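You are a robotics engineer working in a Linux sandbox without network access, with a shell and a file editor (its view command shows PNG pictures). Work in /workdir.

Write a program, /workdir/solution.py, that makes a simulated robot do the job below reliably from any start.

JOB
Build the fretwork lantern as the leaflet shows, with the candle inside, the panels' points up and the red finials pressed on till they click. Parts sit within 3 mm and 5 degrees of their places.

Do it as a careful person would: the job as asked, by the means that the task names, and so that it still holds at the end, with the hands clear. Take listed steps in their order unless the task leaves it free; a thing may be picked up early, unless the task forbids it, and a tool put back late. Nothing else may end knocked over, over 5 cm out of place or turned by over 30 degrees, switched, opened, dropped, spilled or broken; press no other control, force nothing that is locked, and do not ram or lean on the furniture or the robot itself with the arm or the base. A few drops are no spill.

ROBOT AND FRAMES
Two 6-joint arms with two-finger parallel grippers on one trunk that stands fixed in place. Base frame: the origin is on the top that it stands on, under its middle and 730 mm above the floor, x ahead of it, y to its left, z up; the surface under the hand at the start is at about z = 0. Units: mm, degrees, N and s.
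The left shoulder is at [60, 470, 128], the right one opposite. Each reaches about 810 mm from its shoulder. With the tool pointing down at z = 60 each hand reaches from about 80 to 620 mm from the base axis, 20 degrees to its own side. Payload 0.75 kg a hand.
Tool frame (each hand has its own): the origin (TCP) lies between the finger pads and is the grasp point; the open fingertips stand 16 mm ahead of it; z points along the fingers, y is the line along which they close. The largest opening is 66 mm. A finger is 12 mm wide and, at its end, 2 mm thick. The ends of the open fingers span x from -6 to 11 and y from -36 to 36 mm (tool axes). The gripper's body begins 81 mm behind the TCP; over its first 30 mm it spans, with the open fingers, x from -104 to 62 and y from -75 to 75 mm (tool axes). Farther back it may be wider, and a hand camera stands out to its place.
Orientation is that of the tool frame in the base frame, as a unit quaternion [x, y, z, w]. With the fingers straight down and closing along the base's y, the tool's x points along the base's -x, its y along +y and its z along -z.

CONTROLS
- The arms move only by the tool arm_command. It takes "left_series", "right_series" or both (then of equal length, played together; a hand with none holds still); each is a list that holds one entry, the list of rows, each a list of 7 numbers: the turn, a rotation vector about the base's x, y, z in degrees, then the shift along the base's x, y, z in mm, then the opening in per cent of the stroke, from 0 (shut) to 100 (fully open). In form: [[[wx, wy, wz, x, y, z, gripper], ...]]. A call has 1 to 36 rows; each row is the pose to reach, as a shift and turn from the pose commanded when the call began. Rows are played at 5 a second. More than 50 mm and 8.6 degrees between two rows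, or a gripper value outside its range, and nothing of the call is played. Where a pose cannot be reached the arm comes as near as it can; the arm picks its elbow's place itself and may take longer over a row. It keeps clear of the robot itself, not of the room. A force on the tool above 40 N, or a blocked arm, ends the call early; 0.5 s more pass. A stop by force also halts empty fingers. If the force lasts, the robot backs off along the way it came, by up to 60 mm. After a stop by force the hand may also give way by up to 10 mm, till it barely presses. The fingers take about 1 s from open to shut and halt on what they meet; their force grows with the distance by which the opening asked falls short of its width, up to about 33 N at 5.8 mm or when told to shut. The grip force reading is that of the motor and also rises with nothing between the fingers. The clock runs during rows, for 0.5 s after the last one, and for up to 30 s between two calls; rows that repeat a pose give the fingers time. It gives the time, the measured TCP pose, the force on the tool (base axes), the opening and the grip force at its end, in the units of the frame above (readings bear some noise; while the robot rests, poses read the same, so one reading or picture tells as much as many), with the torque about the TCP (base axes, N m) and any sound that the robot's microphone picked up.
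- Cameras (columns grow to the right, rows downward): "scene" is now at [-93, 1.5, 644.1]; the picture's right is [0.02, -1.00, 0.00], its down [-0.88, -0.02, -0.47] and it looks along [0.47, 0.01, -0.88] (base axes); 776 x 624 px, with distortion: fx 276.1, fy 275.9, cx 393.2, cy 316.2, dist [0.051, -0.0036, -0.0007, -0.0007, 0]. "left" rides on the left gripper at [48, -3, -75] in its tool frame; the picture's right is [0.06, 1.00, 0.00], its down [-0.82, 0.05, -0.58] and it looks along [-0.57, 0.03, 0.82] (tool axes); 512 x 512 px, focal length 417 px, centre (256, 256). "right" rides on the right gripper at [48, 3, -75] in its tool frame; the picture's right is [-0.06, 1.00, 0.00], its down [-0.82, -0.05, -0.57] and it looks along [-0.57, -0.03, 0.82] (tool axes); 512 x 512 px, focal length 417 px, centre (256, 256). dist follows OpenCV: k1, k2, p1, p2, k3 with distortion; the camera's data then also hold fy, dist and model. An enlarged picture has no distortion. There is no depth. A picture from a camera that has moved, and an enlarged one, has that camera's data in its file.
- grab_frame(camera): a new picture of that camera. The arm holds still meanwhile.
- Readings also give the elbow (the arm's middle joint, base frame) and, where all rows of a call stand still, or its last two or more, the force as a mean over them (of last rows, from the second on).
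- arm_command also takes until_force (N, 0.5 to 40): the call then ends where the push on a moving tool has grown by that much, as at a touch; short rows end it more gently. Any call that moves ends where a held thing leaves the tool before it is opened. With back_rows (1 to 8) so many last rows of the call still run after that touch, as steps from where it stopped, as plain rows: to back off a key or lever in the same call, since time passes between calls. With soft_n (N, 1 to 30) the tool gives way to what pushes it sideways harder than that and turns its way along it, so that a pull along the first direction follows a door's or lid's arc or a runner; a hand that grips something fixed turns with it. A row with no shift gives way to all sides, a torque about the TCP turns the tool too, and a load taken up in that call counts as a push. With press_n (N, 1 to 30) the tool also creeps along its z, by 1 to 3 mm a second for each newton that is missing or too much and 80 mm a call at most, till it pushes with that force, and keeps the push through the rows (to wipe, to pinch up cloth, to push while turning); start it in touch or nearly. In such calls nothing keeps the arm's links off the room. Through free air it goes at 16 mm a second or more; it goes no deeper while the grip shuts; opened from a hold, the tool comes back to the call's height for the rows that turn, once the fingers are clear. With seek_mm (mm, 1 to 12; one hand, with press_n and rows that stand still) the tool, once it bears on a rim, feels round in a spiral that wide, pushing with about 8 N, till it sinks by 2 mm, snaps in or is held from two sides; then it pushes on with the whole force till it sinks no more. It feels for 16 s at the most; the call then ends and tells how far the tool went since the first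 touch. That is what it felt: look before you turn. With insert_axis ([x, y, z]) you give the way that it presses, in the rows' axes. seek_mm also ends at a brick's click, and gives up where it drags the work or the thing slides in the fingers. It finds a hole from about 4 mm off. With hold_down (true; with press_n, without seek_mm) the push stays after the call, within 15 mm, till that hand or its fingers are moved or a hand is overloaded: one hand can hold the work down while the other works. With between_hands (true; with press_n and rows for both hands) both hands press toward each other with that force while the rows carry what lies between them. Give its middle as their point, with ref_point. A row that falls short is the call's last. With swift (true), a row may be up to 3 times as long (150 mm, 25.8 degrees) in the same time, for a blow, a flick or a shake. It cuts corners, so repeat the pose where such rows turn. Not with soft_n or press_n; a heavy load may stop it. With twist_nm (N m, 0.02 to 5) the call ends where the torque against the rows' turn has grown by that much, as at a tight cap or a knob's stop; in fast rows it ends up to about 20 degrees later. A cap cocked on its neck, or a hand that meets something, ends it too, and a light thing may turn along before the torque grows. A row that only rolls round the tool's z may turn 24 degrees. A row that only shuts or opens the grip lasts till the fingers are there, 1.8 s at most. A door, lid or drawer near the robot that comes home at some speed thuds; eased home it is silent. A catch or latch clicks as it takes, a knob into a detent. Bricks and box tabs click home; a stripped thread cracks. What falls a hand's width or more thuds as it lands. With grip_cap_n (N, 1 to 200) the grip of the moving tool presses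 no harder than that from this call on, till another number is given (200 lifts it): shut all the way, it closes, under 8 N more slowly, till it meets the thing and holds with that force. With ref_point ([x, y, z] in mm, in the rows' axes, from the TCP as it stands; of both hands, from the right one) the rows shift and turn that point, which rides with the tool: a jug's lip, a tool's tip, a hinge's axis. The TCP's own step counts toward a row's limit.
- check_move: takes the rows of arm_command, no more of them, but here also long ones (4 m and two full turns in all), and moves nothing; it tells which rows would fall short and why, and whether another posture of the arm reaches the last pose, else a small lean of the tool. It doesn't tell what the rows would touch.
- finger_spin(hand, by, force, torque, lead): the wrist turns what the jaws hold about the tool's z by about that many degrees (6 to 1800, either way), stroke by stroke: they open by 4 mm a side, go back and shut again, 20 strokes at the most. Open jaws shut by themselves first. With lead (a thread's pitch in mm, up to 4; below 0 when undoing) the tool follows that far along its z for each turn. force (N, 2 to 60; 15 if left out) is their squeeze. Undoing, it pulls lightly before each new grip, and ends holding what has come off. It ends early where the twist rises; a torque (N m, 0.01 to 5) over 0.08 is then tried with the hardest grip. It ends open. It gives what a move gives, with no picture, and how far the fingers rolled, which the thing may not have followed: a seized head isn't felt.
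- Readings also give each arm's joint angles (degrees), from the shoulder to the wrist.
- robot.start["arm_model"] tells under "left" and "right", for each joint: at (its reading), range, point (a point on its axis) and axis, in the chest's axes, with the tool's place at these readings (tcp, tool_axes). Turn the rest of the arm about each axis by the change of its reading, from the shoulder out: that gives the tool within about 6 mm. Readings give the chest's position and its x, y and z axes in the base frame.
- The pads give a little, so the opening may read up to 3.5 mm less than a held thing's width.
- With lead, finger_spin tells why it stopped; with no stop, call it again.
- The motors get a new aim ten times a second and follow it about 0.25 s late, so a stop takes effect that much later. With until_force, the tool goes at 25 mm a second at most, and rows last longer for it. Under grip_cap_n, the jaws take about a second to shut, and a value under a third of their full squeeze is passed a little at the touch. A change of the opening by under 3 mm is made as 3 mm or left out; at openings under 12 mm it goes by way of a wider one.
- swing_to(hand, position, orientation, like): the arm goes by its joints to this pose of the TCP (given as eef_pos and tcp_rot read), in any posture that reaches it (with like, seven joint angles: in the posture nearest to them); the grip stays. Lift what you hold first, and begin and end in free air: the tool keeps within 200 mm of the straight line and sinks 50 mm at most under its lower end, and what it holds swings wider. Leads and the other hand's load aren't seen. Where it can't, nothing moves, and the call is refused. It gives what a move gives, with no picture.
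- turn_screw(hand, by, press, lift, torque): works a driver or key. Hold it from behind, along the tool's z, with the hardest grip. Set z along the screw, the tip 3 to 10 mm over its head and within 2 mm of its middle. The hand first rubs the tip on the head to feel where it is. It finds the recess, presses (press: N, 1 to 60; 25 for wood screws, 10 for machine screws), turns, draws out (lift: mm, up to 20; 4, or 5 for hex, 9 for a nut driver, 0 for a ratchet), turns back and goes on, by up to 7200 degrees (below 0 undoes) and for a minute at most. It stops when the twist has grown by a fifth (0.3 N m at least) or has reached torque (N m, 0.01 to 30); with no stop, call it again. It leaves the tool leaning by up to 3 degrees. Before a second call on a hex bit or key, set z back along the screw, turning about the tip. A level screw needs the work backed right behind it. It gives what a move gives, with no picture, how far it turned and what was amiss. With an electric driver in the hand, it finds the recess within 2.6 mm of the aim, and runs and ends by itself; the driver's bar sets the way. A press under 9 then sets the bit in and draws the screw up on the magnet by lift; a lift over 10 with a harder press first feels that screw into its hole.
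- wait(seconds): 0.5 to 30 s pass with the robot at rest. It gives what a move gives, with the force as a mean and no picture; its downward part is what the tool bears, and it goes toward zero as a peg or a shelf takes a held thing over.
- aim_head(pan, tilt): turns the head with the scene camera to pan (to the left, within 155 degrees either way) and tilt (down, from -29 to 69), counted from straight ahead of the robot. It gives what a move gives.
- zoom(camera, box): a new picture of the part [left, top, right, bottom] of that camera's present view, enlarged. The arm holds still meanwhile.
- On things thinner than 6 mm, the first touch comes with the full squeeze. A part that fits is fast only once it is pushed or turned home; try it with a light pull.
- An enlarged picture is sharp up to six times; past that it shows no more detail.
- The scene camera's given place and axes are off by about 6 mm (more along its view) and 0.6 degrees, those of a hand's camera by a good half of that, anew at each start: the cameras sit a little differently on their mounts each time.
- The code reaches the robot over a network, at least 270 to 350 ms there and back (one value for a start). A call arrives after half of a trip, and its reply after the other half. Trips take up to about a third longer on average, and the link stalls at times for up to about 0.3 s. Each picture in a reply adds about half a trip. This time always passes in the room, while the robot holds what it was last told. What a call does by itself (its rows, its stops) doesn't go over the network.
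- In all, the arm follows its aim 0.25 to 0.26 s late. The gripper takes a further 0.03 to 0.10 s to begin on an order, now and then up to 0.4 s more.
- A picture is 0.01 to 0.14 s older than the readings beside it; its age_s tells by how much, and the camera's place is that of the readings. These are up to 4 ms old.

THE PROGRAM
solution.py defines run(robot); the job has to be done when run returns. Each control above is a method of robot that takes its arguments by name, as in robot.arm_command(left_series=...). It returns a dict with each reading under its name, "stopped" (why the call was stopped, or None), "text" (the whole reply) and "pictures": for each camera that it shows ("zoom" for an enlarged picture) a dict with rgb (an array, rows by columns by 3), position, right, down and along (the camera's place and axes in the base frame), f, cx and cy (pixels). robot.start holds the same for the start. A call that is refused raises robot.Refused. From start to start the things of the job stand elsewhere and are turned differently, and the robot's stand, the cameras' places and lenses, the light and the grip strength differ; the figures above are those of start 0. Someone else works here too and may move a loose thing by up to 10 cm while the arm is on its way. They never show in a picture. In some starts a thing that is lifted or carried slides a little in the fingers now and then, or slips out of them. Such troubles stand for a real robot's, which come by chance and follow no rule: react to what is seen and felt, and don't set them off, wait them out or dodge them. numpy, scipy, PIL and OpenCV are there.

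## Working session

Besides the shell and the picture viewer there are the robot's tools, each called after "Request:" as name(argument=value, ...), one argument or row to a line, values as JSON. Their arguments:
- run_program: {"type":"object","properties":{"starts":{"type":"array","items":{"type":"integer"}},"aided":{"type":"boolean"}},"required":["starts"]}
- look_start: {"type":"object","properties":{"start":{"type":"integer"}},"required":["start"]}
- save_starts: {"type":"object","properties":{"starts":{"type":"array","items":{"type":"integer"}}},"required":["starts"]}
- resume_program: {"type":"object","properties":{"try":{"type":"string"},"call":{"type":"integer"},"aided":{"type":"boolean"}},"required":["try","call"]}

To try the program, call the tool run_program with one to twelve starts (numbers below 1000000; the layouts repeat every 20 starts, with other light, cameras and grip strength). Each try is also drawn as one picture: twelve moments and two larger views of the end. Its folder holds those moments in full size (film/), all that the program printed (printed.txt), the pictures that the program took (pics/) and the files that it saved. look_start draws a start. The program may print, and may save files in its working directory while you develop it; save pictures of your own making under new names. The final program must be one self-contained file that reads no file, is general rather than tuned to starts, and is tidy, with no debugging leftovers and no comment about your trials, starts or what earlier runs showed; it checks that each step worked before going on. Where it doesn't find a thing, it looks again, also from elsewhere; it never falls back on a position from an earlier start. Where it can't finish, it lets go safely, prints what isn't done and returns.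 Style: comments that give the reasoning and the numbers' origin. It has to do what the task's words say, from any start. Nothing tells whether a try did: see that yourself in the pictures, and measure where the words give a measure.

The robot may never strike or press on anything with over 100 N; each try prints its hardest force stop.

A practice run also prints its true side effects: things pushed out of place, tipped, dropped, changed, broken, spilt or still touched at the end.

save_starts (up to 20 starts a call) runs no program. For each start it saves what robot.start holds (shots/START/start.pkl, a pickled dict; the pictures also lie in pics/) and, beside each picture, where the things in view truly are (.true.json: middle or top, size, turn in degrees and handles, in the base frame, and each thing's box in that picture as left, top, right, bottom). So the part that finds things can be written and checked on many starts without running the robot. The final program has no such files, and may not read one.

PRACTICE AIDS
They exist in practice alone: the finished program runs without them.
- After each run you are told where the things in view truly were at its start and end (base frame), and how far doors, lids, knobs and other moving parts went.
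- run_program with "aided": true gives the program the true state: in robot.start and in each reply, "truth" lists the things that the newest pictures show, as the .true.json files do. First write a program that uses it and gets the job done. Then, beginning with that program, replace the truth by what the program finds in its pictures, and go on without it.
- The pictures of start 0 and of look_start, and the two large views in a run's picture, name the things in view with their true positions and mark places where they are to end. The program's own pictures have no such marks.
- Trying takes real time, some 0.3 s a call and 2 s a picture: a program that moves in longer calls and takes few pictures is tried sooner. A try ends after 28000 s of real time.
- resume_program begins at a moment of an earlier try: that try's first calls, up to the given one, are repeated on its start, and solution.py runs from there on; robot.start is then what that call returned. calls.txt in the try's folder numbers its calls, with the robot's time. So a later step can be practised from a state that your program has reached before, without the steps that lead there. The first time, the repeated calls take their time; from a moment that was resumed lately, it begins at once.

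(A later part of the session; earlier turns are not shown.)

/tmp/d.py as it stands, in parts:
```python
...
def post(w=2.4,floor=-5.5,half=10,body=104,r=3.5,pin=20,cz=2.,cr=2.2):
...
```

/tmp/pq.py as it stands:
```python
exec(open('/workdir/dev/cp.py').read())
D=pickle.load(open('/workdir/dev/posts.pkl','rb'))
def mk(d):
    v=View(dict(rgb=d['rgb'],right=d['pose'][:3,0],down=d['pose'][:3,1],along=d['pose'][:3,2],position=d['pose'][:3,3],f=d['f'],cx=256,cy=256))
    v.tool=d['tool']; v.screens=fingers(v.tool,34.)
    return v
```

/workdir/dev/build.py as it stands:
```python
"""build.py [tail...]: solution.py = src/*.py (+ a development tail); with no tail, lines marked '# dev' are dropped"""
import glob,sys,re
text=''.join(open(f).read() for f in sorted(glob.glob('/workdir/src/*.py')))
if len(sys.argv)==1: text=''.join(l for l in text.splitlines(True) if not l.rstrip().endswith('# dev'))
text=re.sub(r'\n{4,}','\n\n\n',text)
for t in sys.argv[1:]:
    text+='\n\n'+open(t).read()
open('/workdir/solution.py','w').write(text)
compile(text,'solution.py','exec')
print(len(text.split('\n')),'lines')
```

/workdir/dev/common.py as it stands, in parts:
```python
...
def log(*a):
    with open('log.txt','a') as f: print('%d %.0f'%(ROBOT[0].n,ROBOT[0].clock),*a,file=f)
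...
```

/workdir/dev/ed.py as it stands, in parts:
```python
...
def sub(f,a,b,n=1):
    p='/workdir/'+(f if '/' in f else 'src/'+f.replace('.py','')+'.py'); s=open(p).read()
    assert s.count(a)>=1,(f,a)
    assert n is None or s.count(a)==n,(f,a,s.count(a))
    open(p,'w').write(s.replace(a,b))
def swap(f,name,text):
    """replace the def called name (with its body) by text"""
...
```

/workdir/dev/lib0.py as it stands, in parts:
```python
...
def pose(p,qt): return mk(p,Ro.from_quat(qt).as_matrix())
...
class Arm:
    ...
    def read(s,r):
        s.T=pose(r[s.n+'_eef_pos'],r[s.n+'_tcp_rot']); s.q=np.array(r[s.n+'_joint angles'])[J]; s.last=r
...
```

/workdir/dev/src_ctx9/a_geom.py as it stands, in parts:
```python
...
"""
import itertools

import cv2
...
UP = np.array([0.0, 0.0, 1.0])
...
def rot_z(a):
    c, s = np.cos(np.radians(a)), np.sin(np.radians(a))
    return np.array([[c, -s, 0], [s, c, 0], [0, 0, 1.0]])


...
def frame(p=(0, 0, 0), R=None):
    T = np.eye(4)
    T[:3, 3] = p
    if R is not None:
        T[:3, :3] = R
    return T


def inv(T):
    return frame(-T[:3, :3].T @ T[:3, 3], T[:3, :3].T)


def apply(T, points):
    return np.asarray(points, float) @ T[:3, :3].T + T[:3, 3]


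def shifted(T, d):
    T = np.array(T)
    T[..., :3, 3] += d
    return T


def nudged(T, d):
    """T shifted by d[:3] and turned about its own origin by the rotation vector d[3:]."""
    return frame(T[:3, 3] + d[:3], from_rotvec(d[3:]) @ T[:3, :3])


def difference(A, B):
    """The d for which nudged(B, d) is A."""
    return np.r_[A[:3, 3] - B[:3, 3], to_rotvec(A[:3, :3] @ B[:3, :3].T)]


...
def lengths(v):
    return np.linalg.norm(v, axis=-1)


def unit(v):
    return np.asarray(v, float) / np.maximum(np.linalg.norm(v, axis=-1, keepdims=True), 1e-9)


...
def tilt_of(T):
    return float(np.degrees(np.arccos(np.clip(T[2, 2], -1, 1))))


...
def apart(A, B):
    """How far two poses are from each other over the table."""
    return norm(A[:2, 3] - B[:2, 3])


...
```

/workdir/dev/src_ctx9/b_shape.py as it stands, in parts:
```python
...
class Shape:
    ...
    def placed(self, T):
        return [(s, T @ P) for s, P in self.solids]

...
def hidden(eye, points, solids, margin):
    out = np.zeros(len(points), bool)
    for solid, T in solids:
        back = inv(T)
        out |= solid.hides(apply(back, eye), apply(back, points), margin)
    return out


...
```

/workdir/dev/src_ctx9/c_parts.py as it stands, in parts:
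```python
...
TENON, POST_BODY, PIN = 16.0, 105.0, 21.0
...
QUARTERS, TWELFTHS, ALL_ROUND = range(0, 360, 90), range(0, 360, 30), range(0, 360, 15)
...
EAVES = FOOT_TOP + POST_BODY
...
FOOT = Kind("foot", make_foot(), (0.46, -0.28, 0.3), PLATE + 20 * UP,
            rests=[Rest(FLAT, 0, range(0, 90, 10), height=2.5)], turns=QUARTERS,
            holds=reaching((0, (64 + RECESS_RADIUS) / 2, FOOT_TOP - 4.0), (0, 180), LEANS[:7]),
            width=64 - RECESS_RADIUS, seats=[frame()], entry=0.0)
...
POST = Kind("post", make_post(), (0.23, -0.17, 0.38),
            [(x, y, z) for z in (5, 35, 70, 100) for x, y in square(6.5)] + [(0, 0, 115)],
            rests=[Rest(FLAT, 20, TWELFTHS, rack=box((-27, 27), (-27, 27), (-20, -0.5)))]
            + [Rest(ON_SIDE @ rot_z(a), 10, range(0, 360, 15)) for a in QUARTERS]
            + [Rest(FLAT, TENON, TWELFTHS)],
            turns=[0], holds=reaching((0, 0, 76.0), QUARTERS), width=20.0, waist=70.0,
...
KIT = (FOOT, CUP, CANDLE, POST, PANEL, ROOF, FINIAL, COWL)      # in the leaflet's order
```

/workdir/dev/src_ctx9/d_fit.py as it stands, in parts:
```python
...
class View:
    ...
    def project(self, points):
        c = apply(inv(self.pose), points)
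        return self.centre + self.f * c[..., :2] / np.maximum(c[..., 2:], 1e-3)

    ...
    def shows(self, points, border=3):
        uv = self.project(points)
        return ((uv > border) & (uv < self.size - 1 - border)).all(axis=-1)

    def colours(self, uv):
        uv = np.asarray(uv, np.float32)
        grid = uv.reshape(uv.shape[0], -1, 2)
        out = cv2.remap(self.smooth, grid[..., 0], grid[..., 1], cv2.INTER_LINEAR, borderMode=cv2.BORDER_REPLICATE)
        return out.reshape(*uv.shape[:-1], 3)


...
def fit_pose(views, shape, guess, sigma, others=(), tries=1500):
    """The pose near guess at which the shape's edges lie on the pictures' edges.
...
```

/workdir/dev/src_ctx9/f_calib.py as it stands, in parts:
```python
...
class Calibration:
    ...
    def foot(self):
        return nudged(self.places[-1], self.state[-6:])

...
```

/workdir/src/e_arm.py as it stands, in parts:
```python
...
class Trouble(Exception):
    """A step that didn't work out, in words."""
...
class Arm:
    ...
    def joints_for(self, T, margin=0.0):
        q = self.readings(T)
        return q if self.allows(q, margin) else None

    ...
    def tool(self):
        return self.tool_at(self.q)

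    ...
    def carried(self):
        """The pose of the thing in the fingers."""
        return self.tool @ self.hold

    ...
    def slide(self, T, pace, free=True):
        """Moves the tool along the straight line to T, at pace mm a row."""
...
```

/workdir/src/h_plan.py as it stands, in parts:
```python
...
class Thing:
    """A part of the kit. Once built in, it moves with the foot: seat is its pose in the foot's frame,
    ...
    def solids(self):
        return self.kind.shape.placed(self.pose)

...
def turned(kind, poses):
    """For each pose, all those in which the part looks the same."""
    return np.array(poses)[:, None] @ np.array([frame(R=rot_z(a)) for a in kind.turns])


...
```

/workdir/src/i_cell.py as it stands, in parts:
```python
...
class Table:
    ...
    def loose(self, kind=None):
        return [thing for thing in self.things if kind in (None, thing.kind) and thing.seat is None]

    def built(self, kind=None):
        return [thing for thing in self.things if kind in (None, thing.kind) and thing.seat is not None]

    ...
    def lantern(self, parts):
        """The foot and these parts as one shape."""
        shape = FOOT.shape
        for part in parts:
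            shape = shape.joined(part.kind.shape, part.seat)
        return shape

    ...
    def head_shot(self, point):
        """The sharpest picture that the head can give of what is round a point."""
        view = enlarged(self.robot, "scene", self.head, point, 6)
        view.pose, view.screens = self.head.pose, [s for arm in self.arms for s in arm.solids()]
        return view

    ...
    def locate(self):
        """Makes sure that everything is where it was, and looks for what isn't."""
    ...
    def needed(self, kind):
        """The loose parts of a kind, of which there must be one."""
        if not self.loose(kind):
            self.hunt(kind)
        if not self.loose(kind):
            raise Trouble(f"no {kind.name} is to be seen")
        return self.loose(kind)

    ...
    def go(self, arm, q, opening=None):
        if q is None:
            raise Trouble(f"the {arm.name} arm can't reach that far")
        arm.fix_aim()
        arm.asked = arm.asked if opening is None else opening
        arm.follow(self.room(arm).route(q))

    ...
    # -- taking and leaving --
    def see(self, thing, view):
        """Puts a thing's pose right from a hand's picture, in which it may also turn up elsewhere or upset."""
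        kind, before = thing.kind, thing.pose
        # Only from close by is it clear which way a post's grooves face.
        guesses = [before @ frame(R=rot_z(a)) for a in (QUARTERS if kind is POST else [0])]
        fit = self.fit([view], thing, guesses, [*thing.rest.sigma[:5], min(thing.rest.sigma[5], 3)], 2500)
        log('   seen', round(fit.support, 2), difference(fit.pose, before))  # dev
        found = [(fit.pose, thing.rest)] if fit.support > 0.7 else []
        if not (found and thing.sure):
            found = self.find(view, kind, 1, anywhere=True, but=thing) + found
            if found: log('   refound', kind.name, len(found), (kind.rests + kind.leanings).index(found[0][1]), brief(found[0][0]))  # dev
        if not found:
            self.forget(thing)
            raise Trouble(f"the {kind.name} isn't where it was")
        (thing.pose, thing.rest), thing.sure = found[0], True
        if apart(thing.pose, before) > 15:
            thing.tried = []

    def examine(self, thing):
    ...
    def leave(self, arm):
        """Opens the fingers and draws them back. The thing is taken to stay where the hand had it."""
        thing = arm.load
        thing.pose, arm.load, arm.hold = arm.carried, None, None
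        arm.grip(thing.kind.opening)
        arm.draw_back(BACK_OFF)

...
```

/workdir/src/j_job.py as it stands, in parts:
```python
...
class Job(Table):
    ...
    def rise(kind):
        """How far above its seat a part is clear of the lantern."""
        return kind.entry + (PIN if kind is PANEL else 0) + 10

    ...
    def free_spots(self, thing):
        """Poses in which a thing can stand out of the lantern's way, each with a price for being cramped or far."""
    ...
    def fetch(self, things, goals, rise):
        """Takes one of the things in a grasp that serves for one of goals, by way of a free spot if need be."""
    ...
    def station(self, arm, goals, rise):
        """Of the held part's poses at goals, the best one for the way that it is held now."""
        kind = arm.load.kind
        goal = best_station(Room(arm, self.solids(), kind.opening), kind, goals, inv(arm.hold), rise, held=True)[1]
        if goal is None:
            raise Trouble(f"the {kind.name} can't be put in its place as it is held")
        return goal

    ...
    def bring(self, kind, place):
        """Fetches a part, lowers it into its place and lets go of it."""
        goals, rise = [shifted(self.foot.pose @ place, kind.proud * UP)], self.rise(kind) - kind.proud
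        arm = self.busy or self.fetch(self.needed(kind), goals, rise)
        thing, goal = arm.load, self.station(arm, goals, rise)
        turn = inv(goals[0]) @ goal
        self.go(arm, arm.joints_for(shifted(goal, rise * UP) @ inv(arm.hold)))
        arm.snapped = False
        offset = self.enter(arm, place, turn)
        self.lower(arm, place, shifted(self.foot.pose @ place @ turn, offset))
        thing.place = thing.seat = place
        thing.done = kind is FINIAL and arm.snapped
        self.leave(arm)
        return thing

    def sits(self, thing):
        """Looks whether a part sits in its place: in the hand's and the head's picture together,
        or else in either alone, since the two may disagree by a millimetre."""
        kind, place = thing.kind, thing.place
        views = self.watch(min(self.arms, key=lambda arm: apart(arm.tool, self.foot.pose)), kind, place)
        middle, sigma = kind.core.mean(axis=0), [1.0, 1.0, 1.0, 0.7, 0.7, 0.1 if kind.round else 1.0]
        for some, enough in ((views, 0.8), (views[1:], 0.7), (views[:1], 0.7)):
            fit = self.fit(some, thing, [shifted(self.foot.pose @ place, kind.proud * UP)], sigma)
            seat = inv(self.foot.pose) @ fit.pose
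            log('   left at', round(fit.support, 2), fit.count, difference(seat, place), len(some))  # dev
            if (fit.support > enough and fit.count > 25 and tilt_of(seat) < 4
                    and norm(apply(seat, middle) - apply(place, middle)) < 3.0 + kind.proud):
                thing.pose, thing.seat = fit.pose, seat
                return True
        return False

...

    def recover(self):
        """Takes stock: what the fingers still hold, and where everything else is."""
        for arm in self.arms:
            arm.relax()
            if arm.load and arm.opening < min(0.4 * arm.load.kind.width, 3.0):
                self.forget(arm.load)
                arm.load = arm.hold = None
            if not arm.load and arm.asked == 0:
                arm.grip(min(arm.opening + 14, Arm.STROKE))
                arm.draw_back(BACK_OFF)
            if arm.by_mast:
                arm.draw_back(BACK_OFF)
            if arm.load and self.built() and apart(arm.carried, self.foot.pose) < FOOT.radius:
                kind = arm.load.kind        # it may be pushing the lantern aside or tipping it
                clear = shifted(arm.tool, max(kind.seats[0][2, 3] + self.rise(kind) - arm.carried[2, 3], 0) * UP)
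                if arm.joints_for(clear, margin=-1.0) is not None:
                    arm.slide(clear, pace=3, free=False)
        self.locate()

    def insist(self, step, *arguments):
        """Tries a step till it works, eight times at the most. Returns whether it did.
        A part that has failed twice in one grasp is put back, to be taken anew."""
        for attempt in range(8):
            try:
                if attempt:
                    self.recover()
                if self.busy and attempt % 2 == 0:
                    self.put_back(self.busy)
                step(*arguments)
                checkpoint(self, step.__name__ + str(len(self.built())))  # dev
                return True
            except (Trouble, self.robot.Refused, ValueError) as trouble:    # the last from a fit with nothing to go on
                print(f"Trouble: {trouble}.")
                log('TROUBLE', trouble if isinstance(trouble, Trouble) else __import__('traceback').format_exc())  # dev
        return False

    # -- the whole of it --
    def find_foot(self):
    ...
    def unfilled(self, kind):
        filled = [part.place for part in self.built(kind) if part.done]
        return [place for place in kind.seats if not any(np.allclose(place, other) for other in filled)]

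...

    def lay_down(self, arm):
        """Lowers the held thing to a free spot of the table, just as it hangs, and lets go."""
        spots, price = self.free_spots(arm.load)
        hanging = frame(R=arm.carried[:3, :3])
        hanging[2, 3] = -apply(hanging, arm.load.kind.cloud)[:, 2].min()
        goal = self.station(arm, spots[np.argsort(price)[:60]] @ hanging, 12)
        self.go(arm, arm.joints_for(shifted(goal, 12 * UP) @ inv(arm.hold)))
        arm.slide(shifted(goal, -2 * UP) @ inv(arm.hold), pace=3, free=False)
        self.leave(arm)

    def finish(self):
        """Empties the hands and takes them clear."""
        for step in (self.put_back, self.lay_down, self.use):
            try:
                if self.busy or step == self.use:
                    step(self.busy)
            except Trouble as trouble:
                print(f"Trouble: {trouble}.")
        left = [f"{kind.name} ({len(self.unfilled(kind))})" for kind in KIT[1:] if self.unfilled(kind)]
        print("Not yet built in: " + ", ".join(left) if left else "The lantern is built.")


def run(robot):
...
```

```bash
cd /workdir; grep -n "TROUBLE\|lantern moved\|checkpoint\|gone\|found" runs/045_start90/log.txt | tail -32 | cut -c1-170; tail -30 runs/045_start90/log.txt | cut -c1-190; sed -n '/^def best_station/,/^def make_plan/p' src/h_plan.py
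```

```text
24:53 126    found panel 0 [311.9, 216.3, 4.5, 2.1, 0.5, -0.6]
25:53 126    found panel 0 [311.9, 265.8, 4.9, 1.2, -3.0, 179.5]
26:53 126    found panel 0 [309.9, 166.0, 5.3, 2.1, 0.7, -0.6]
27:53 126    found panel 0 [314.3, 316.6, 3.8, -2.9, 0.4, -0.5]
28:53 126    found roof 0 [352.7, -158.5, 12.4, -0.0, -0.3, -0.8]
29:53 126    found cowl 0 [210.2, -285.6, -0.5, 0.3, -0.1, 0.0]
30:53 126    found cup 0 [46.4, -165.5, -0.5, -0.2, -0.3, 0.0]
31:53 126    found candle 0 [390.8, 4.9, -0.1, 0.1, -0.4, 0.0]
32:53 126    found finial 0 [233.8, -188.2, -0.3, -0.9, -0.3, -0.0]
33:53 126    found finial 0 [81.8, -34.0, -0.2, 0.1, -0.2, 0.0]
34:53 126    found finial 0 [23.7, -247.3, -0.3, -0.5, -0.6, -0.0]
35:53 126    found finial 0 [123.3, 13.4, -0.2, 0.0, -0.0, -0.0]
37:53 126 checkpoint find_kit0
52:105 278 checkpoint place_foot0
64:127 326 checkpoint install1
78:151 375 checkpoint install2
105:204 471 checkpoint install3
117:228 521 checkpoint install4
139:269 594 checkpoint install5
159:312 672 checkpoint install6
192:357 764 checkpoint install7
215:390 842 checkpoint install8
301:509 1044 TROUBLE the panel won't go into its place
382:627 1227 TROUBLE the panel won't go into its place
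429:704 1370 TROUBLE the panel has caught on something
431:716 1394    lantern moved [-12.88 -26.03   0.3    0.01  -0.03   8.99]
502:811 1554 TROUBLE the panel has swung round in the fingers
592:948 1792 TROUBLE the panel won't go into its place
647:1033 1934 TROUBLE the lantern isn't where it was
649:1045 1957    lantern moved [ -9.53 -19.91   0.2    0.03  -0.12   3.57]
711:1134 2123 TROUBLE the panel has swung round in the fingers
771:1224 2274 TROUBLE the lantern isn't where it was
1195 2225       reg 0.98/293 [0.17 0.84 0.7 ] 0.91/648 [-0.19  0.31  0.23] 0.87/585 [ 0.18 -0.02 -0.08]
1195 2225       guides [ 0.23 -0.    0.23 -0.32]
1195 2225    aim 4 miss [-0.22  0.49  1.81] turn [-0.19 -0.03  0.06] reg [0.23 0.78 0.72]
1196 2229       settle [-0.23  1.86 -1.81] [ 0.49  0.2  -0.06] [-0.08  0.16  0.01  0.03  0.38 -0.07]
1197 2231       settle [ 0.77 -0.3   1.35] [-0.19 -0.07  0.02] [-0.08 -0.09 -0.09  0.03 -0.02 -0.07]
1202 2236       reg 0.98/282 [0.39 0.93 0.63] 0.80/636 [-0.67  0.52 -0.18] 0.69/598 [0.   0.02 0.33]
1202 2236       guides [ 0.23 -0.03  2.76 -0.22]
1202 2236    try 5 miss [-0.25 -0.35  0.58] 1.2 turn [-0.86 -0.22  0.11] F [1.0, -1.9, 4.3] reg [0.33 0.87 0.61]
1206 2240       reg 0.98/297 [0.15 0.75 0.71] 0.91/646 [-0.19  0.36  0.18] 0.87/584 [ 0.2  -0.02 -0.15]
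1206 2240       guides [ 0.23 -0.    0.24 -0.28]
1206 2240    aim 5 miss [-0.23  0.31  1.35] turn [-0.5  -0.19  0.24] reg [0.2  0.7  0.73]
1207 2244       settle [-1.43  1.33 -0.73] [ 0.1   0.08 -0.  ] [ 0.09 -0.24  0.45  0.01 -0.11  0.07]
1208 2246       settle [-0.02  0.77 -1.05] [ 0.14  0.02 -0.08] [-0.03 -0.    0.17  0.01 -0.01 -0.13]
1213 2252       reg 0.93/287 [0.02 0.65 0.62] 0.72/644 [0.34 0.12 0.81] 0.76/564 [-0.28  0.08  1.14]
1213 2252    SLID 0.95 [ 0.03 -1.06 -4.63  1.21 -0.22  0.19]
1213 2252       guides [ 0.24  0.02  0.25 -0.04]
1213 2252    try 6 miss [ -0.51   0.88 -11.28] -10.5 turn [ 1.15 -0.2   0.33] F [0.7, -0.9, 0.1] reg [0.12 0.54 0.66]
1214 2257    lower 80 0.0 [-0.6  -2.12 81.9  -0.29 -0.07  0.03] [0.0, -1.7, 0.3]
1215 2261    lower 52 0.0 [-0.86 -1.66 52.8  -0.32 -0.09 -0.2 ] [-0.1, -0.2, -0.5]
1216 2265    lower 24 0.0 [ 0.28 -2.72 26.1  -0.66 -0.11 -0.11] [-0.2, 0.1, -0.7]
1217 2268    lower 0 3.0 [ 1.95 -5.77  9.62 -1.64 -0.38  0.26] [-1.2, 1.7, 6.7]
1220 2268       reg 0.69/175 [0.57 0.03 0.6 ] 0.46/605 [ 0.92 -0.29  0.73] 0.47/346 [-0.3  -0.16  0.11]
1220 2268    looked [ 0.22 -2.92  9.68] 0.2
1221 2274    lower 0 8.0 [ 2.08 -7.71  6.92 -1.91 -0.57  0.25] [0.4, 1.7, 9.4]
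1224 2274 TROUBLE the lantern isn't where it was
1227 2288       settle [ 3.28 -7.27 20.8 ] [-0.01  0.26 -0.05] [-0.02 -0.15 -4.26  1.68  3.95 -2.69]
1228 2291       settle [ 6.87 -7.09 10.76] [-1.07 -1.51 -0.23] [ 0.2  -0.46 -1.21 -0.86  0.12  0.32]
1229 2293       settle [ 6.28 -5.73  7.85] [-1.16 -1.32 -0.23] [-0.02 -0.5  -0.63 -0.76 -0.48  0.32]
1231 2297    ! arm_command stopped in row 7 (left hand): the force on the tool passed its limit at 42 N (the readings are from after the stop); the commanded pose is now the measured one ['s
1232 2304 END cpu 336.874181595
def best_station(room, kind, poses, grasp, rise, limit=np.inf, held=False):
    """Of a part's poses, the one at which this grasp comes cheapest, and its price. The hand must be free there,
    and to move along its fingers and straight up by rise; coming near to what is under its tips costs nothing.
    A plan keeps some margin, which may be used up once the part is held: a fingertip may then touch down first."""
    poses = turned(kind, poses).reshape(-1, 4, 4)
    least, margin = (-3.0, 0.0) if held else (0.3, 2.0)
    prices, best = strain(room.arm, poses @ grasp, rise, margin), (limit, None)
    for k in np.argsort(prices):
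        if prices[k] >= best[0]:
            break
        gap = room.at(room.arm.readings(poses[k] @ grasp), 8.0)
        if gap > least:
            T = shifted(poses[k] @ grasp, 5 * UP)
            gap = min(room.along(T, -BACK_OFF * T[:3, 2], margin / 2), room.along(T, (rise - 5) * UP, margin / 2))
        if gap > least and prices[k] + (8.0 - gap) / 3 < best[0]:
            best = (prices[k] + (8.0 - gap) / 3, poses[k])
    return best


class Plan:
    """Which arm takes a thing, which turn of it is counted from, the tool's pose in that frame, and where it goes."""

    def __init__(self, thing, arm, turn, grasp, goal, cost):
        self.thing, self.arm, self.turn, self.grasp, self.goal, self.cost = thing, arm, turn, grasp, goal, cost


def make_plan(arms, solids, thing, lift, goals, rise, holds=None):
```

```bash
cd /workdir; cp -r src dev/src_ctx10; cat dev/ed.py; cat src/e_arm.py; cat dev/t_run.py dev/common.py
```

```text
import re
def sub(f,a,b,n=1):
    p='/workdir/'+(f if '/' in f else 'src/'+f.replace('.py','')+'.py'); s=open(p).read()
    assert s.count(a)>=1,(f,a)
    assert n is None or s.count(a)==n,(f,a,s.count(a))
    open(p,'w').write(s.replace(a,b))
def swap(f,name,text):
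    """replace the def called name (with its body) by text"""
    p='/workdir/'+(f if '/' in f else 'src/'+f.replace('.py','')+'.py'); L=open(p).read().split('\n')
    i=[k for k,l in enumerate(L) if re.match(r'\s*def %s\('%name,l)]; assert len(i)==1,(name,i); i=i[0]
    ind=len(L[i])-len(L[i].lstrip()); j=i+1
    while j<len(L) and (not L[j].strip() or len(L[j])-len(L[j].lstrip())>ind): j+=1
    while not L[j-1].strip(): j-=1
    if not text.strip():
        while j<len(L) and not L[j].strip(): j+=1
    open(p,'w').write('\n'.join(L[:i]+(text.strip('\n').split('\n') if text.strip() else [])+L[j:]))


# ----------------------------------------------------------------------------
# An arm. Its joints read up to five degrees off and stick within a dead band, so every move
# is worked out in joint angles, corrected for both, and only then turned into rows.
# ----------------------------------------------------------------------------
class Trouble(Exception):
    """A step that didn't work out, in words."""


def wedge(*levels):
    """A finger's piece through (z, x from, x to, y from, y to), y counted outwards from the fingertip's face."""
    return Solid([(x, y, z) for z, x0, x1, y0, y1 in levels for x in (x0, x1) for y in (y0, y1)])


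# The hand in its tool frame, measured in pictures from the other hand's camera.
FINGER = [wedge((16.3, -2, 9.3, -0.3, 2.6), (-37, -23, 19.5, 2.5, 27)),
          wedge((-37, -23, 19.5, 2.5, 27), (-52, -29, 29, 3.5, 29), (-80, -20, 20, 4.5, 29))]
HAND_BODY = [box((-37, 31), (-76, 76), (-116, -78)),        # the rail
             box((20, 62), (-9, 9), (-96, -72)),            # the camera
             box((-120, -36), (-24, 24), (-144, -92)),      # a bracket on the other side
             box((-39, 30), (-36, 36), (-228, -116))]       # the wrist
PAD = np.array([3.5, 0.0, 12.0])        # where the fingers press on what they hold
TIP = np.array([3.5, 0.0, 16.3])        # the middle of the shut fingers' end


def fingers(tool, opening):
    return [(piece, tool @ np.diag([1.0, side, 1, 1]) @ frame([0, opening / 2, 0]))
            for side in (1, -1) for piece in FINGER]


class Arm:
    # Link lengths and the upper arm's crank (mm, degrees), fitted to the readings.
    UPPER, CRANK, FORE, HAND = 305.85, 11.21, 300.0, 199.7
    # Joint ranges with a margin. The waist is refused beyond -55 and 76 degrees ("would meet the
    # robot's body"), and the wrist is kept bent, away from the posture where two of its axes line up.
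    LOW = np.array([-50.0, -95.0, 24.0, -150.0, 12.0, -170.0])
    HIGH = np.array([75.0, 68.0, 165.0, 150.0, 123.0, 170.0])
    STIFFNESS = np.array([1.0, 3.3, 2.3, 0.3, 0.65, 0.2])       # N m a degree, from the readings under load
    STROKE = 66.0

    def __init__(self, robot, name):
        self.robot, self.name = robot, name
        self.side = 1 if name == "right" else -1
        self.shoulder = np.array([60.0, -470.0 * self.side, 128.1])
        self.errors = np.zeros(15)      # of the joints' zeros, the camera's mount and the base's place
        self._read(robot.start)
        self.lens = View(robot.start["pictures"][name])
        self.mount = inv(self.forward(self.q)) @ self.lens.pose
        self.aim = self.q.copy()        # the joint angles last commanded
        self.aim_known = False
        self.asked = self.STROKE        # the opening last commanded
        self.snapped = False            # whether a snap has been heard
        self.load, self.hold = None, None       # the thing in the fingers, and its pose in the tool frame
        # A joint comes to rest at its aim, plus its droop, less its dead band in the way that it went.
        # Both are learnt on the move, from these typical values on.
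        self.droop = np.array([0.0, 0.7, 0.6, 0.0, 0.0, 0.0])
        self.band = np.array([0.33, 0.62, 0.5, 0.16, 0.13, 0.33])
        self.doubt = np.array([np.diag([b, 0.25 * b]) ** 2 for b in self.band])

    # -- kinematics --
    def links(self, q):
        """The elbow, the wrist and the tool's pose for true joint angles."""
        R = rot_z(self.side * q[0])
        elbow = self.shoulder + R @ rot_y(q[1] + self.CRANK)[:, 2] * self.UPPER
        R = R @ rot_y(q[1] + q[2])
        wrist = elbow + R[:, 2] * self.FORE
        R = R @ rot_z(self.side * q[3]) @ rot_y(q[4]) @ rot_z(self.side * q[5])
        return elbow, wrist, frame(wrist + R[:, 2] * self.HAND, R)

    def forward(self, q):
        return self.links(q)[2]

    def backward(self, T):
        """The true joint angles for a tool pose, or for many; not numbers where the arm is too short."""
        x, y, z = np.moveaxis(T[..., :3, 3] - self.HAND * T[..., :3, 2] - self.shoulder, -1, 0)
        bearing, slope, far = np.arctan2(y, x), np.arctan2(np.hypot(x, y), z), np.sqrt(x * x + y * y + z * z)
        with np.errstate(invalid="ignore"):
            upper = slope - np.arccos((self.UPPER ** 2 + far ** 2 - self.FORE ** 2) / (2 * self.UPPER * far))
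            fore = slope + np.arccos((self.FORE ** 2 + far ** 2 - self.UPPER ** 2) / (2 * self.FORE * far))
        x, y, z = np.moveaxis(T[..., :3, :3], (-2, -1), (0, 1))         # the tool's axes, turned into the forearm's
        x, y = np.cos(bearing) * x + np.sin(bearing) * y, np.cos(bearing) * y - np.sin(bearing) * x
        x, z = np.cos(fore) * x - np.sin(fore) * z, np.sin(fore) * x + np.cos(fore) * z
        q = [self.side * bearing, upper, fore - upper, self.side * np.arctan2(y[2], x[2]),
             np.arccos(np.clip(z[2], -1, 1)), self.side * np.arctan2(z[1], -z[0])]
        return np.degrees(np.stack(q, axis=-1)) + (0, -self.CRANK, self.CRANK, 0, 0, 0)

    def tool_at(self, q):
        """The tool's true pose at these readings."""
        return shifted(self.forward(q + self.errors[:6]), self.errors[12:])

    def camera_at(self, q, errors=None):
        errors = self.errors if errors is None else errors
        return shifted(self.forward(q + errors[:6]), errors[12:]) @ nudged(self.mount, errors[6:12])

    def readings(self, T):
        """The readings at which the tool truly is at T."""
        return self.backward(shifted(T, -self.errors[12:])) - self.errors[:6]

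    def allows(self, q, margin):
        return ((q > self.LOW + margin) & (q < self.HIGH - margin)).all(axis=-1)

    def joints_for(self, T, margin=0.0):
        q = self.readings(T)
        return q if self.allows(q, margin) else None

    @property
    def tool(self):
        return self.tool_at(self.q)

    @property
    def carried(self):
        """The pose of the thing in the fingers."""
        return self.tool @ self.hold

    @property
    def pressure(self):
        """How hard the tool bears down on something, in N."""
        return self.reply[self.name + "_wrist_force"][2]

    @property
    def by_mast(self):
        """Whether the tool is where the robot keeps it from rising, for the sake of its own body, as check_move tells.
        The way back along the fingers stays open."""
        return norm(self.tool[:2, 3]) < 110 and self.tool[2, 3] < 80

    def solids(self, q=None):
        """The hand and the forearm, as they are or at other readings."""
        q = self.q if q is None else q
        (elbow, wrist, _), tool = self.links(q + self.errors[:6]), self.tool_at(q)
        forearm = Solid([end + corner for end in (elbow, wrist) for corner in itertools.product((-40, 40), repeat=3)])
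        return [(forearm, frame())] + [(piece, tool) for piece in HAND_BODY] + fingers(tool, self.opening)

    def view_at(self, q):
        """What the camera has in its picture at these readings."""
        self.lens.pose = self.camera_at(q)
        return self.lens

    def viewpoints(self, points, near, far, rng):
        """Random postures from which the camera has one of the points in its picture, above the fingers."""
        poses = []
        for point in rng.choice(points, 1200):
            R = pointing(rng.uniform(-180, 180), rng.uniform(-25, 45), rng.uniform(-25, 25))
            sight = unit([rng.uniform(-0.15, 0.15), -0.3, 1.0]) * rng.uniform(near, far)
            poses.append(frame(point - R @ apply(self.mount, sight), R))
        q = self.readings(np.array(poses))
        return q[self.allows(q, 3.0)]

    # -- readings --
    def _read(self, reply):
        """The joints' readings are rounded to 0.1 degrees, which is a millimetre at the tool,
        so the three large joints are taken from the tool's position."""
        self.reply = reply
        q = np.delete(np.array(reply[self.name + "_joint angles"], float), 2)
        here = self.forward(q)[:3, 3]
        J = np.array([self.forward(q + 0.1 * step)[:3, 3] - here for step in np.eye(6)[:3]]).T / 0.1
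        q[:3] += np.linalg.solve(J.T @ J + np.eye(3), J.T @ (reply[self.name + "_eef_pos"] - here))
        self.q = q
        self.opening = reply[self.name + "_opening"]

    def look(self, point=None):
        """A picture from the hand's camera; given a point far off, an enlarged one of the 140 mm round it."""
        if point is None:
            view = View(self.robot.grab_frame(camera=self.name)["pictures"][self.name])
        else:
            whole = self.view_at(self.q)
            times = whole.size[0] / whole.f * norm(point - whole.eye) / 280
            view = enlarged(self.robot, self.name, whole, point, max(times, 1.2))
        view.q = self.q = self.backward(view.pose @ inv(self.mount))
        view.pose = self.camera_at(view.q)
        view.tool = self.tool_at(view.q)
        view.screens = fingers(view.tool, self.opening)
        return view

    # -- moves --
    def play(self, aims):
        """Commands these joint angles, one row each."""
        for first in range(0, len(aims), 36):
            part, start = np.array(aims[first:first + 36]), self.forward(self.aim)
            share = min(100 * self.asked / self.STROKE, 100.0)
            rows = [np.r_[np.roll(difference(self.forward(a), start), 3), share].tolist() for a in part]
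            try:
                self._read(self.robot.arm_command(**{self.name + "_series": [rows]}))
            except self.robot.Refused as refusal:
                self.lose_aim()
                raise Trouble(f"the {self.name} arm refused a move: {refusal}") from None
            self.aim = part[-1].copy()
            self.snapped |= "heard:" in self.reply["text"] and "snap" in self.reply["text"]
            if self.reply["stopped"] or "out of reach" in self.reply["text"]:
                self.lose_aim()
                raise Trouble(f"the {self.name} arm was stopped: {self.reply['stopped'] or 'out of reach'}")

    def lose_aim(self):
        """After a stop, the command lies somewhere near the arm."""
        self.aim, self.aim_known = self.q - self.droop, False

    def fix_aim(self):
        """Rows count from a command that can't be read; swing_to, in free air, sets it to a known pose."""
        if not self.aim_known:
            aim = np.clip(self.q - self.droop, self.LOW, self.HIGH)
            T = self.forward(aim)
            try:
                self._read(self.robot.swing_to(hand=self.name, position=T[:3, 3].tolist(),
                                               orientation=Rotation.from_matrix(T[:3, :3]).as_quat().tolist(),
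                                               like=np.insert(aim, 2, 0).tolist()))
                self.aim, self.aim_known = aim, not self.reply["stopped"]
            except self.robot.Refused:
                pass

    def follow(self, path, free=True):
        """Takes the joints through the readings in path, each aim a dead band ahead of its joint.
        After some rows of rest the aims drop back to the middle of the bands, where the joints don't creep.
        A free move touches nothing, so its end tells of droop and bands."""
        before, path = self.q, np.array(path)
        busy = np.abs(path - before).max(axis=0) > 0.1 * self.band
        way, aims = np.zeros(6), []
        for q, step in zip(path, np.diff(np.vstack([before, path]), axis=0)):
            way = np.where(busy & (np.abs(step) > 1e-4), np.sign(step), way)
            aims.append(q - self.droop + way * self.band)
        self.play(aims + aims[-1:] * 3 + [path[-1] - self.droop])
        if free:
            travel = min(np.abs(path[-1] - before).max() / 20, 1.0)
            for j in np.flatnonzero(way):       # a Kalman step for each joint that was sent somewhere
                P = self.doubt[j] + np.diag([0.03 + 0.6 * travel, 0.01 + 0.06 * travel]) ** 2 * self.band[j] ** 2
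                H = np.array([1.0, -way[j]])
                gain = P @ H / (H @ P @ H + 0.03 ** 2 + (0.12 * self.band[j]) ** 2)
                change = gain * (self.q[j] - path[-1, j])
                self.droop[j] += change[0]
                self.band[j] = np.clip(self.band[j] + change[1], 0.06, 1.2)
                self.doubt[j] = P - np.outer(gain, H @ P)

    def between(self, a, b, pace):
        """Joint angles from a to b, easing in and out, with at most pace mm a row."""
        poses = [self.forward(a + (b - a) * t) for t in np.linspace(0, 1, 9)]
        steps = np.array([difference(B, A) for A, B in zip(poses, poses[1:])])
        need = 8 * max(np.linalg.norm(steps[:, :3], axis=1).max() / pace,
                       np.linalg.norm(steps[:, 3:], axis=1).max() / 6.5)
        speed = np.r_[0.4, np.ones(max(int(np.ceil(need - 1)), 0)), 0.45, 0.15]
        return a + (b - a) * (np.cumsum(speed) / speed.sum())[:, None]

    def slide(self, T, pace, free=True):
        """Moves the tool along the straight line to T, at pace mm a row."""
        start = self.tool
        d = difference(T, start)
        n = int(max(1, np.ceil(norm(d[:3]) / pace), np.ceil(norm(d[3:]) / 5)))
        path = self.readings(np.array([nudged(start, d * k / n) for k in range(1, n + 1)]))
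        if not self.allows(path, -1.5).all():
            raise Trouble(f"the {self.name} arm can't reach that far")
        self.follow(path, free)

    def settle(self, T, point, within, tries):
        """Brings the tool to T in small steps, till the given point of it (tool frame) is that near."""
        for _ in range(tries):
            log('      settle', apply(self.tool, point) - apply(T, point), difference(self.tool, T)[3:], self.q - self.readings(T))  # dev
            if norm(apply(self.tool, point) - apply(T, point)) < within and norm(difference(self.tool, T)[3:]) < 0.6:
                return
            self.slide(T, pace=5.0)

    def bear(self, q, point, force):
        """Presses straight down with a point of the tool that touches something at the readings q.
        Each joint is aimed beyond by what it gives under that force; a plain aim below would make the tool skid."""
        heights = [apply(self.forward(q + 0.01 * step), point)[2] for step in np.vstack([np.zeros(6), np.eye(6)])]
        levers = np.degrees((np.array(heights[1:]) - heights[0]) / 0.01) / 1000       # m
        self.follow(np.linspace(self.aim + self.droop, q - force * levers / self.STIFFNESS, 5)[1:], free=False)

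    def draw_back(self, far):
        """Draws the tool back along its fingers, or as nearly so as the joints allow."""
        T = self.tool
        for way in (-T[:3, 2], unit(UP - T[:3, 2]), UP):
            if self.joints_for(shifted(T, far * way)) is not None:
                return self.slide(shifted(T, far * way), pace=8, free=False)

    def relax(self):
        """Takes the command back to where the arm is, so that it no longer presses."""
        self.play([self.q - self.droop] * 2)

    def grip(self, opening):
        self.asked = opening
        self.relax()
def run(robot):
    job=begin(robot,Job)
    try: job.build()
    finally:
        job.finish(); log('END cpu',time.process_time())
# ---- development helpers ----
import pickle,time,sys,os
np.set_printoptions(precision=2,suppress=True,linewidth=200)
class Counted:
    def __init__(s,robot,n=0): s.__dict__.update(r=robot,n=n,start=robot.start,Refused=robot.Refused,clock=0.)
    def __getattr__(s,k):
        def call(**a):
            s.n+=1; r=getattr(s.r,k)(**a); s.clock=r.get('clock',s.clock)
            odd=[l for l in r['text'].split('\n') if not l.startswith(('left_','right_','chest','head','clock','left joints allow','right joints allow','stops so far'))] if k not in('zoom','grab_frame') else []
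            if odd or r['stopped']: log('   !',k,r['stopped'],odd)
            s.last=r
            return r
        return call
ROBOT=[None]
def log(*a):
    with open('log.txt','a') as f: print('%d %.0f'%(ROBOT[0].n,ROBOT[0].clock),*a,file=f)
class Pk(pickle.Pickler):
    def persistent_id(s,o):
        if isinstance(o,Counted): return 'robot'
        if isinstance(o,Kind): return o.name
        if isinstance(o,Rest): return [(k.name,i) for k in KIT for i,r in enumerate(k.rests+k.leanings) if r is o][0]
        if isinstance(o,type) and o.__name__ in globals() and globals()[o.__name__] is o: return '#'+o.__name__
class Un(pickle.Unpickler):
    def persistent_load(s,i):
        K={k.name:k for k in KIT}
        return ROBOT[0] if i=='robot' else (K[i[0]].rests+K[i[0]].leanings)[i[1]] if isinstance(i,tuple) else globals()[i[1:]] if i[0]=='#' else K[i]
def checkpoint(job,name):
    with open('cp_%s.pkl'%name,'wb') as f: Pk(f).dump((ROBOT[0].n,job))
    log('checkpoint',name)
def begin(robot,cls):
    ROBOT[0]=Counted(robot)
    if robot.start['clock']>0:
        n,job=Un(open(open('/workdir/dev/resume.txt').read().strip(),'rb')).load(); ROBOT[0].n=n
        return job
    return cls(ROBOT[0])
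def brief(T): return np.r_[T[:3,3],to_rotvec(T[:3,:3])].round(1).tolist()
_overview=overview
def overview(robot):
    v=_overview(robot); pickle.dump(dict(rgb=cv2.imencode('.png',v.rgb)[1],position=v.pose[:3,3],right=v.pose[:3,0],down=v.pose[:3,1],along=v.pose[:3,2],f=v.f,cx=v.centre[0]+.5,cy=v.centre[1]+.5),open('ov%d.pkl'%ROBOT[0].n,'wb')); return v
_fit_pose=fit_pose
FITS=[]
_vi=View.__init__
def _v(self,p):
    _vi(self,p); self.n=ROBOT[0].n
View.__init__=_v
DRAW=[True]
def fit_pose(views,shape,guess,sigma,others=(),tries=1500):
    f=_fit_pose(views,shape,guess,sigma,others,tries)
    if views[0].rgb.shape[1]<1000:
        name=next((k.name for k in KIT if k.shape is shape),'lantern'); each=[]
        for v in views:
            m=Matches(v,shape,f.pose,others,np.eye(6)*1e-3)
            if not m.count: each.append('-'); continue
            hit=((np.abs(m.offset)<2*np.hypot(.55,.1*m.scale)[:,None])&(m.strength>.25)).any(axis=1)
            each.append('%d:%d/%d'%(v.n,hit.sum(),m.count))
            if not DRAW[0] or (name=='lantern' and np.ndim(sigma)==1 and sigma[2]<.1): continue
            if not hasattr(v,'drawn'): v.drawn=cv2.resize(v.rgb,None,fx=1.5,fy=1.5,interpolation=cv2.INTER_CUBIC)
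            for u,h in zip(m.uv,hit): cv2.circle(v.drawn,tuple(int(x) for x in np.round(((u+.5)*1.5-.5)*16)),16,(0,255,255) if h else (255,0,255),-1,cv2.LINE_AA,4)
            os.makedirs('fit',exist_ok=True); cv2.imwrite('fit/%04d.jpg'%v.n,v.drawn[...,::-1])
        with open('fits.txt','a') as o: print(views[0].n,name,'%.2f'%f.support,*each,'moved',difference(f.pose,guess),'sd',f.sigma,file=o)
    return f
_play=Arm.play
def _p(self,aims):
    try: _play(self,aims)
    finally:
        with open('plays.txt','a') as f: print(ROBOT[0].n,self.side,*self.aim.round(3),*self.q.round(3),*self.reply[self.name+'_wrist_force'],*self.reply[self.name+'_torque'],file=f)
Arm.play=_p
```

```bash
cd /workdir; cat > /tmp/e.py <<'EOF'
exec(open('/workdir/dev/ed.py').read())
sub('i_cell','''    def see(self, thing, view):
''','''    def face(self, post, views):
        """Gives a post the quarter turn that puts its grooves where the pictures show them; its edges can hardly tell.
        A groove's colour differs from the wood's on either side by 17 to 70 %, a plain face's by 15 % at the most.
        Returns whether it had to be turned."""
        middles = np.array([(x, 0, POST_BODY) for x in (-6.3, -7.5, -8.7)] + [(-10, 0, z) for z in (30, 50, 70, 90)])
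        marks = middles[:, None] + [(0, 0, 0), (0, -6, 0), (0, 6, 0)]
        normals = np.where(middles[:, 2:] == POST_BODY, UP, (-1, 0, 0))
        poses, grooved = [post.pose @ frame(R=rot_z(a)) for a in QUARTERS], np.zeros(4)
        screens = self.solids(but=[post]) + post.solids()[:1]       # the pin
        for view, (k, T) in itertools.product(views, enumerate(poses)):
            points = apply(T, marks).reshape(-1, 3)
            seen = (view.shows(points) & ~hidden(view.eye, points, screens + view.screens, 0.8)).reshape(-1, 3).all(axis=1)
            seen &= (unit(view.eye - points[::3]) * (normals @ T[:3, :3].T)).sum(axis=1) > 0.25
            middle, left, right = view.colours(view.project(points).reshape(-1, 3, 2)).transpose(1, 0, 2)
            contrast = np.minimum(lengths(middle - left), lengths(middle - right)) / (lengths(left + right) / 2 + 1)
            grooved[k] += np.median(contrast[seen]) - 0.16 if seen.any() else 0
        best = np.argmax(grooved + np.roll(grooved, -1) + (0.05, 0, 0, 0))
        log('   grooves', grooved, 'TURNED' if best else '')  # dev
        post.pose = poses[best]
        return best > 0

    def see(self, thing, view):
''')
sub('i_cell','''        # Only from close by is it clear which way a post's grooves face.
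''','')
sub('i_cell','''        (thing.pose, thing.rest), thing.sure = found[0], True
''','''        (thing.pose, thing.rest), thing.sure = found[0], True
        if kind is POST:
            self.face(thing, [view])
''')
sub('j_job','''                thing.pose, thing.seat = fit.pose, seat
                return True
''','''                thing.pose, thing.seat = fit.pose, seat
                return not (kind is POST and self.face(thing, views))
''')
sub('j_job','''        arm = self.busy or self.fetch(self.needed(kind), goals, rise)
''','''        misfits = [thing for thing in self.loose(kind) if apart(thing.pose, goals[0]) < 15]
        arm = self.busy or self.fetch(misfits or self.needed(kind), goals, rise)
''')
sub('j_job','''            if arm.load and self.built() and apart(arm.carried, self.foot.pose) < FOOT.radius:
                kind = arm.load.kind        # it may be pushing the lantern aside or tipping it
                clear = shifted(arm.tool, max(kind.seats[0][2, 3] + self.rise(kind) - arm.carried[2, 3], 0) * UP)
                if arm.joints_for(clear, margin=-1.0) is not None:
                    arm.slide(clear, pace=3, free=False)
        self.locate()
''','''            if arm.load and self.built() and apart(arm.carried, self.foot.pose) < FOOT.radius:
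                self.draw_out(arm)
        self.locate()
''')
sub('j_job','''    def recover(self):
''','''    def draw_out(self, arm):
        """Lifts the held part clear of the lantern, which it may be pushing aside or tipping.
        If the lantern comes up with it, the part is lowered again and left where it is."""
        kind, start = arm.load.kind, arm.tool
        height = max(kind.seats[0][2, 3] + self.rise(kind) - arm.carried[2, 3], 0)
        if arm.joints_for(shifted(start, height * UP), margin=-1.0) is None:
            return
        if height > self.rise(kind) - kind.entry + 15:
            arm.slide(shifted(start, 15 * UP), pace=2, free=False)
            fit = fit_pose([self.head_shot(self.foot.pose[:3, 3] + EAVES / 2 * UP)], self.lantern(self.built()),
                           self.foot.pose, [6, 6, 4, 3, 3, 3], arm.load.kind.shape.placed(arm.carried), 6000)
            log('   drawn out', round(fit.support, 2), difference(fit.pose, self.foot.pose))  # dev
            if fit.support > 0.65 and (tilt_of(fit.pose) > 3 or fit.pose[2, 3] > 7):
                arm.slide(start, pace=2, free=False)
                self.leave(arm)
                raise Deadlock(f"the {kind.name} is jammed in the lantern")
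        arm.slide(shifted(start, height * UP), pace=3, free=False)

    def recover(self):
''')
sub('e_arm','''class Trouble(Exception):
    """A step that didn't work out, in words."""
''','''class Trouble(Exception):
    """A step that didn't work out, in words."""


class Deadlock(Trouble):
    """A trouble that further tries would only make worse."""
''')
sub('j_job','''                log('TROUBLE', trouble if isinstance(trouble, Trouble) else __import__('traceback').format_exc())  # dev
''','''                log('TROUBLE', trouble if isinstance(trouble, Trouble) else __import__('traceback').format_exc())  # dev
                if isinstance(trouble, Deadlock):
                    break
''')
swap('j_job','finish','''
    def finish(self):
        """Empties the hands, in the gentlest way that works, and takes them clear."""
        for step in (lambda arm: self.recover(), self.put_back, self.lay_down, self.leave, self.use):
            try:
                if self.busy or step == self.use:
                    step(self.busy)
            except Trouble as trouble:
                print(f"Trouble: {trouble}.")
        left = [f"{kind.name} ({len(self.unfilled(kind))})" for kind in KIT[1:] if self.unfilled(kind)]
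        print("Not yet built in: " + ", ".join(left) if left else "The lantern is built.")
''')
EOF
python3 /tmp/e.py; grep -n "class Thing" -A28 src/*.py | cut -d- -f3- | head -40; grep -n "def route" -B3 -A45 src/h_plan.py | cut -d- -f2- | head -120
```

```text
src/h_plan.py:6:class Thing:
    """A part of the kit. Once built in, it moves with the foot: seat is its pose in the foot's frame,
    and place is what that should be. home is where it was last taken from.
    It is done once it has been seen in its place, or has clicked there.
    tried are the arms and grasps with which it has been gone for where it is.
    Unless it is sure, it may rest otherwise than it seems to."""

    def __init__(self, kind, pose, rest, sure=True):
        self.kind, self.pose, self.rest, self.sure = kind, pose, rest, sure
        self.seat = self.place = self.home = None
        self.done, self.tried = False, []

    def solids(self):
        return self.kind.shape.placed(self.pose)

    @property
    def tumbled(self):
        return tilt_of(self.pose) > 10


BACK_OFF = 45.0         # the hand looks at a part from this far back, and leaves it that way
SWEEP = np.array([8.0, 9.0, 7.5, 3.5, 4.5, 2.0])        # mm that the hand sweeps for a degree of each joint, at most
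FINGER_POINTS = np.vstack([piece.surface(step) for piece, step in zip(FINGER, (4.0, 8.0))])
BODY_POINTS = np.vstack([piece.surface(11.0) for piece in HAND_BODY])
# The head's mast, which leans back, and the arms' own bases with their plates.
STAND = [(Solid(np.vstack([ring(46, 0), ring(34, 60), ring(25, 450, (-110, 0))])), frame())] + [
    (Solid(np.vstack([ring(r, z) for r, z in profile])), frame([60, y, 0]))
    for y in (470, -470) for profile in (((118, 0), (118, 14)), ((80, 0), (80, 80), (60, 170)))]

                return list(nodes[way])
        return None

117:    def route(self, q):
        """Rows of joint angles from where the arm is to q: up, across and down, with as much room as can be had."""
        for margin in (24.0, 14.0, 7.0):
            up, down = self.way_out(self.arm.q, margin), self.way_out(q, margin)
            vias = self.vias(up[-1], down[-1], margin) if up and down else None
            if vias:
                across = [row for a, b in zip(vias, vias[1:]) for row in self.arm.between(a, b, pace=1.4 * margin + 2)]
                return up[1:] + across + down[-2::-1]
        raise Trouble(f"the {self.arm.name} arm has no free way there")


def strain(arm, poses, rise, margin=2.0):
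    """A price on tool poses near the joints' limits, where the arm is stretched or clumsy, at the pose itself
    and rise above it. Poses with the palm within 190 mm of the arm's own base are often refused."""
    prices = []
    for T in (poses, shifted(poses, rise * UP)):
        q = arm.readings(T)
        waist, _, elbow, roll, bend, spin = np.moveaxis(q, -1, 0)
        palm = lengths(T[..., :3, 3] - 80 * T[..., :3, 2] - (arm.shoulder - 28 * UP))
        # Each term is how far a comfortable value is passed, over what costs one.
        over = [(waist - 68) / 5.5, (48 - elbow) / 13, (abs(roll) - 80) / 24.5, (30 - bend) / 12, (bend - 112) / 11,
                (abs(spin) - 140) / 17.5, (195 - palm) / 12]
        price = (np.maximum(over, 0) ** 2).sum(axis=0)
        possible = arm.allows(q, margin) & (T[..., 2, 2] < -0.45)       # flatter fingers bring the hand to the table
        prices.append(np.where(possible, price + (roll / 150) ** 2 + (spin / 250) ** 2, np.inf))
    return np.maximum(*prices)


def grasps(holds):
    """The tool's poses in a part's frame, each with its price.
    A leaning fingertip is raised so that its corner goes no lower."""
    for point, bearing, lean, price in holds:
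        R, a = pointing(bearing, lean), np.radians(lean)
        yield frame(np.add(point, (4.0 * abs(np.cos(a)) + 5.5 * abs(np.sin(a))) * UP) - R @ PAD, R), price


def steep_holds(kind):
    """Further holds, from the side and from below, for a part that has tumbled: all in which the fingers miss it."""
    finger = FINGER_POINTS + (0, kind.width / 2 + 1.5, 0)
    both = np.vstack([finger, finger * (1, -1, 1)])
    holds = [((0, 0, kind.waist - 5.5), bearing, lean, 0.0) for bearing in sorted({hold[1] for hold in kind.holds})
             for lean in range(-165, 181, 15) if kind.waist and not -60 < lean < 60]
    return [hold for hold, (grasp, _) in zip(holds, grasps(holds))
            if all(solid.distance(apply(inv(T) @ grasp, both)).min() > 0 for solid, T in kind.shape.solids)]
```

```bash
cd /workdir; cat > /tmp/e.py <<'EOF'
exec(open('/workdir/dev/ed.py').read())
swap('j_job','finish','''
    def finish(self):
        """Empties the hands, in the gentlest way that works, and takes them clear."""
        for step in (lambda arm: self.recover(), self.put_back, self.lay_down, self.use):
            try:
                if self.busy or step == self.use:
                    step(self.busy)
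            except Trouble as trouble:
                print(f"Trouble: {trouble}.")
        left = [f"{kind.name} ({len(self.unfilled(kind))})" for kind in KIT[1:] if self.unfilled(kind)]
        print("Not yet built in: " + ", ".join(left) if left else "The lantern is built.")
''')
swap('j_job','lay_down','''
    def lay_down(self, arm):
        """Lowers the held thing just as it hangs, at a free spot if there is a way to one, and lets go once it bears."""
        spots, price = self.free_spots(arm.load)
        hanging = frame(R=arm.carried[:3, :3])
        hanging[2, 3] = -apply(hanging, arm.load.kind.cloud)[:, 2].min()
        with contextlib.suppress(Trouble):
            goal = self.station(arm, spots[np.argsort(price)[:60]] @ hanging, 12)
            self.go(arm, arm.joints_for(shifted(goal, 12 * UP) @ inv(arm.hold)))
        start = arm.tool
        for down in np.arange(arm.carried[2, 3] - hanging[2, 3] + 2, 0, -8)[::-1]:
            arm.slide(shifted(start, -down * UP), pace=3, free=False)
            if start[2, 3] - arm.tool[2, 3] < down - 6:
                break
        self.leave(arm)
''')
sub('a_geom','import itertools\n','import contextlib\nimport itertools\n')
EOF
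python3 /tmp/e.py; python3 dev/build.py && python3 dev/lint.py -a; python3 dev/build.py dev/common.py dev/t_run.py
cat > /tmp/t3.py <<'EOF'
exec(open('/tmp/pq.py').read())
class J(Table):
    def __init__(s): pass
    def solids(s,but=()): return []
j=J(); bad=0
log=lambda *a:None
for i,(a,n,d,T,s) in enumerate(D):
    v=mk(d)
    for q in QUARTERS:
        t=Thing(POST,nudged(T,np.random.randn(6)*[.2,.2,.3,.2,.2,.5])@frame(R=rot_z(q)),POST.rests[0]); j.face(t,[v])
        if abs(difference(t.pose,T)[5])>10: bad+=1; print(i,q)
print('bad',bad)
EOF
python3 /tmp/t3.py; echo /workdir/runs/045_start90/cp_install4.pkl > dev/resume.txt
```

```text
2329 lines
attribute? 136 hull.equations
attribute? 137 hull.simplices
attribute? 2301 contextlib.suppress
attribute? 136 hull.equations
unused: []
long: [1676, 2297]
2433 lines
bad 0
```

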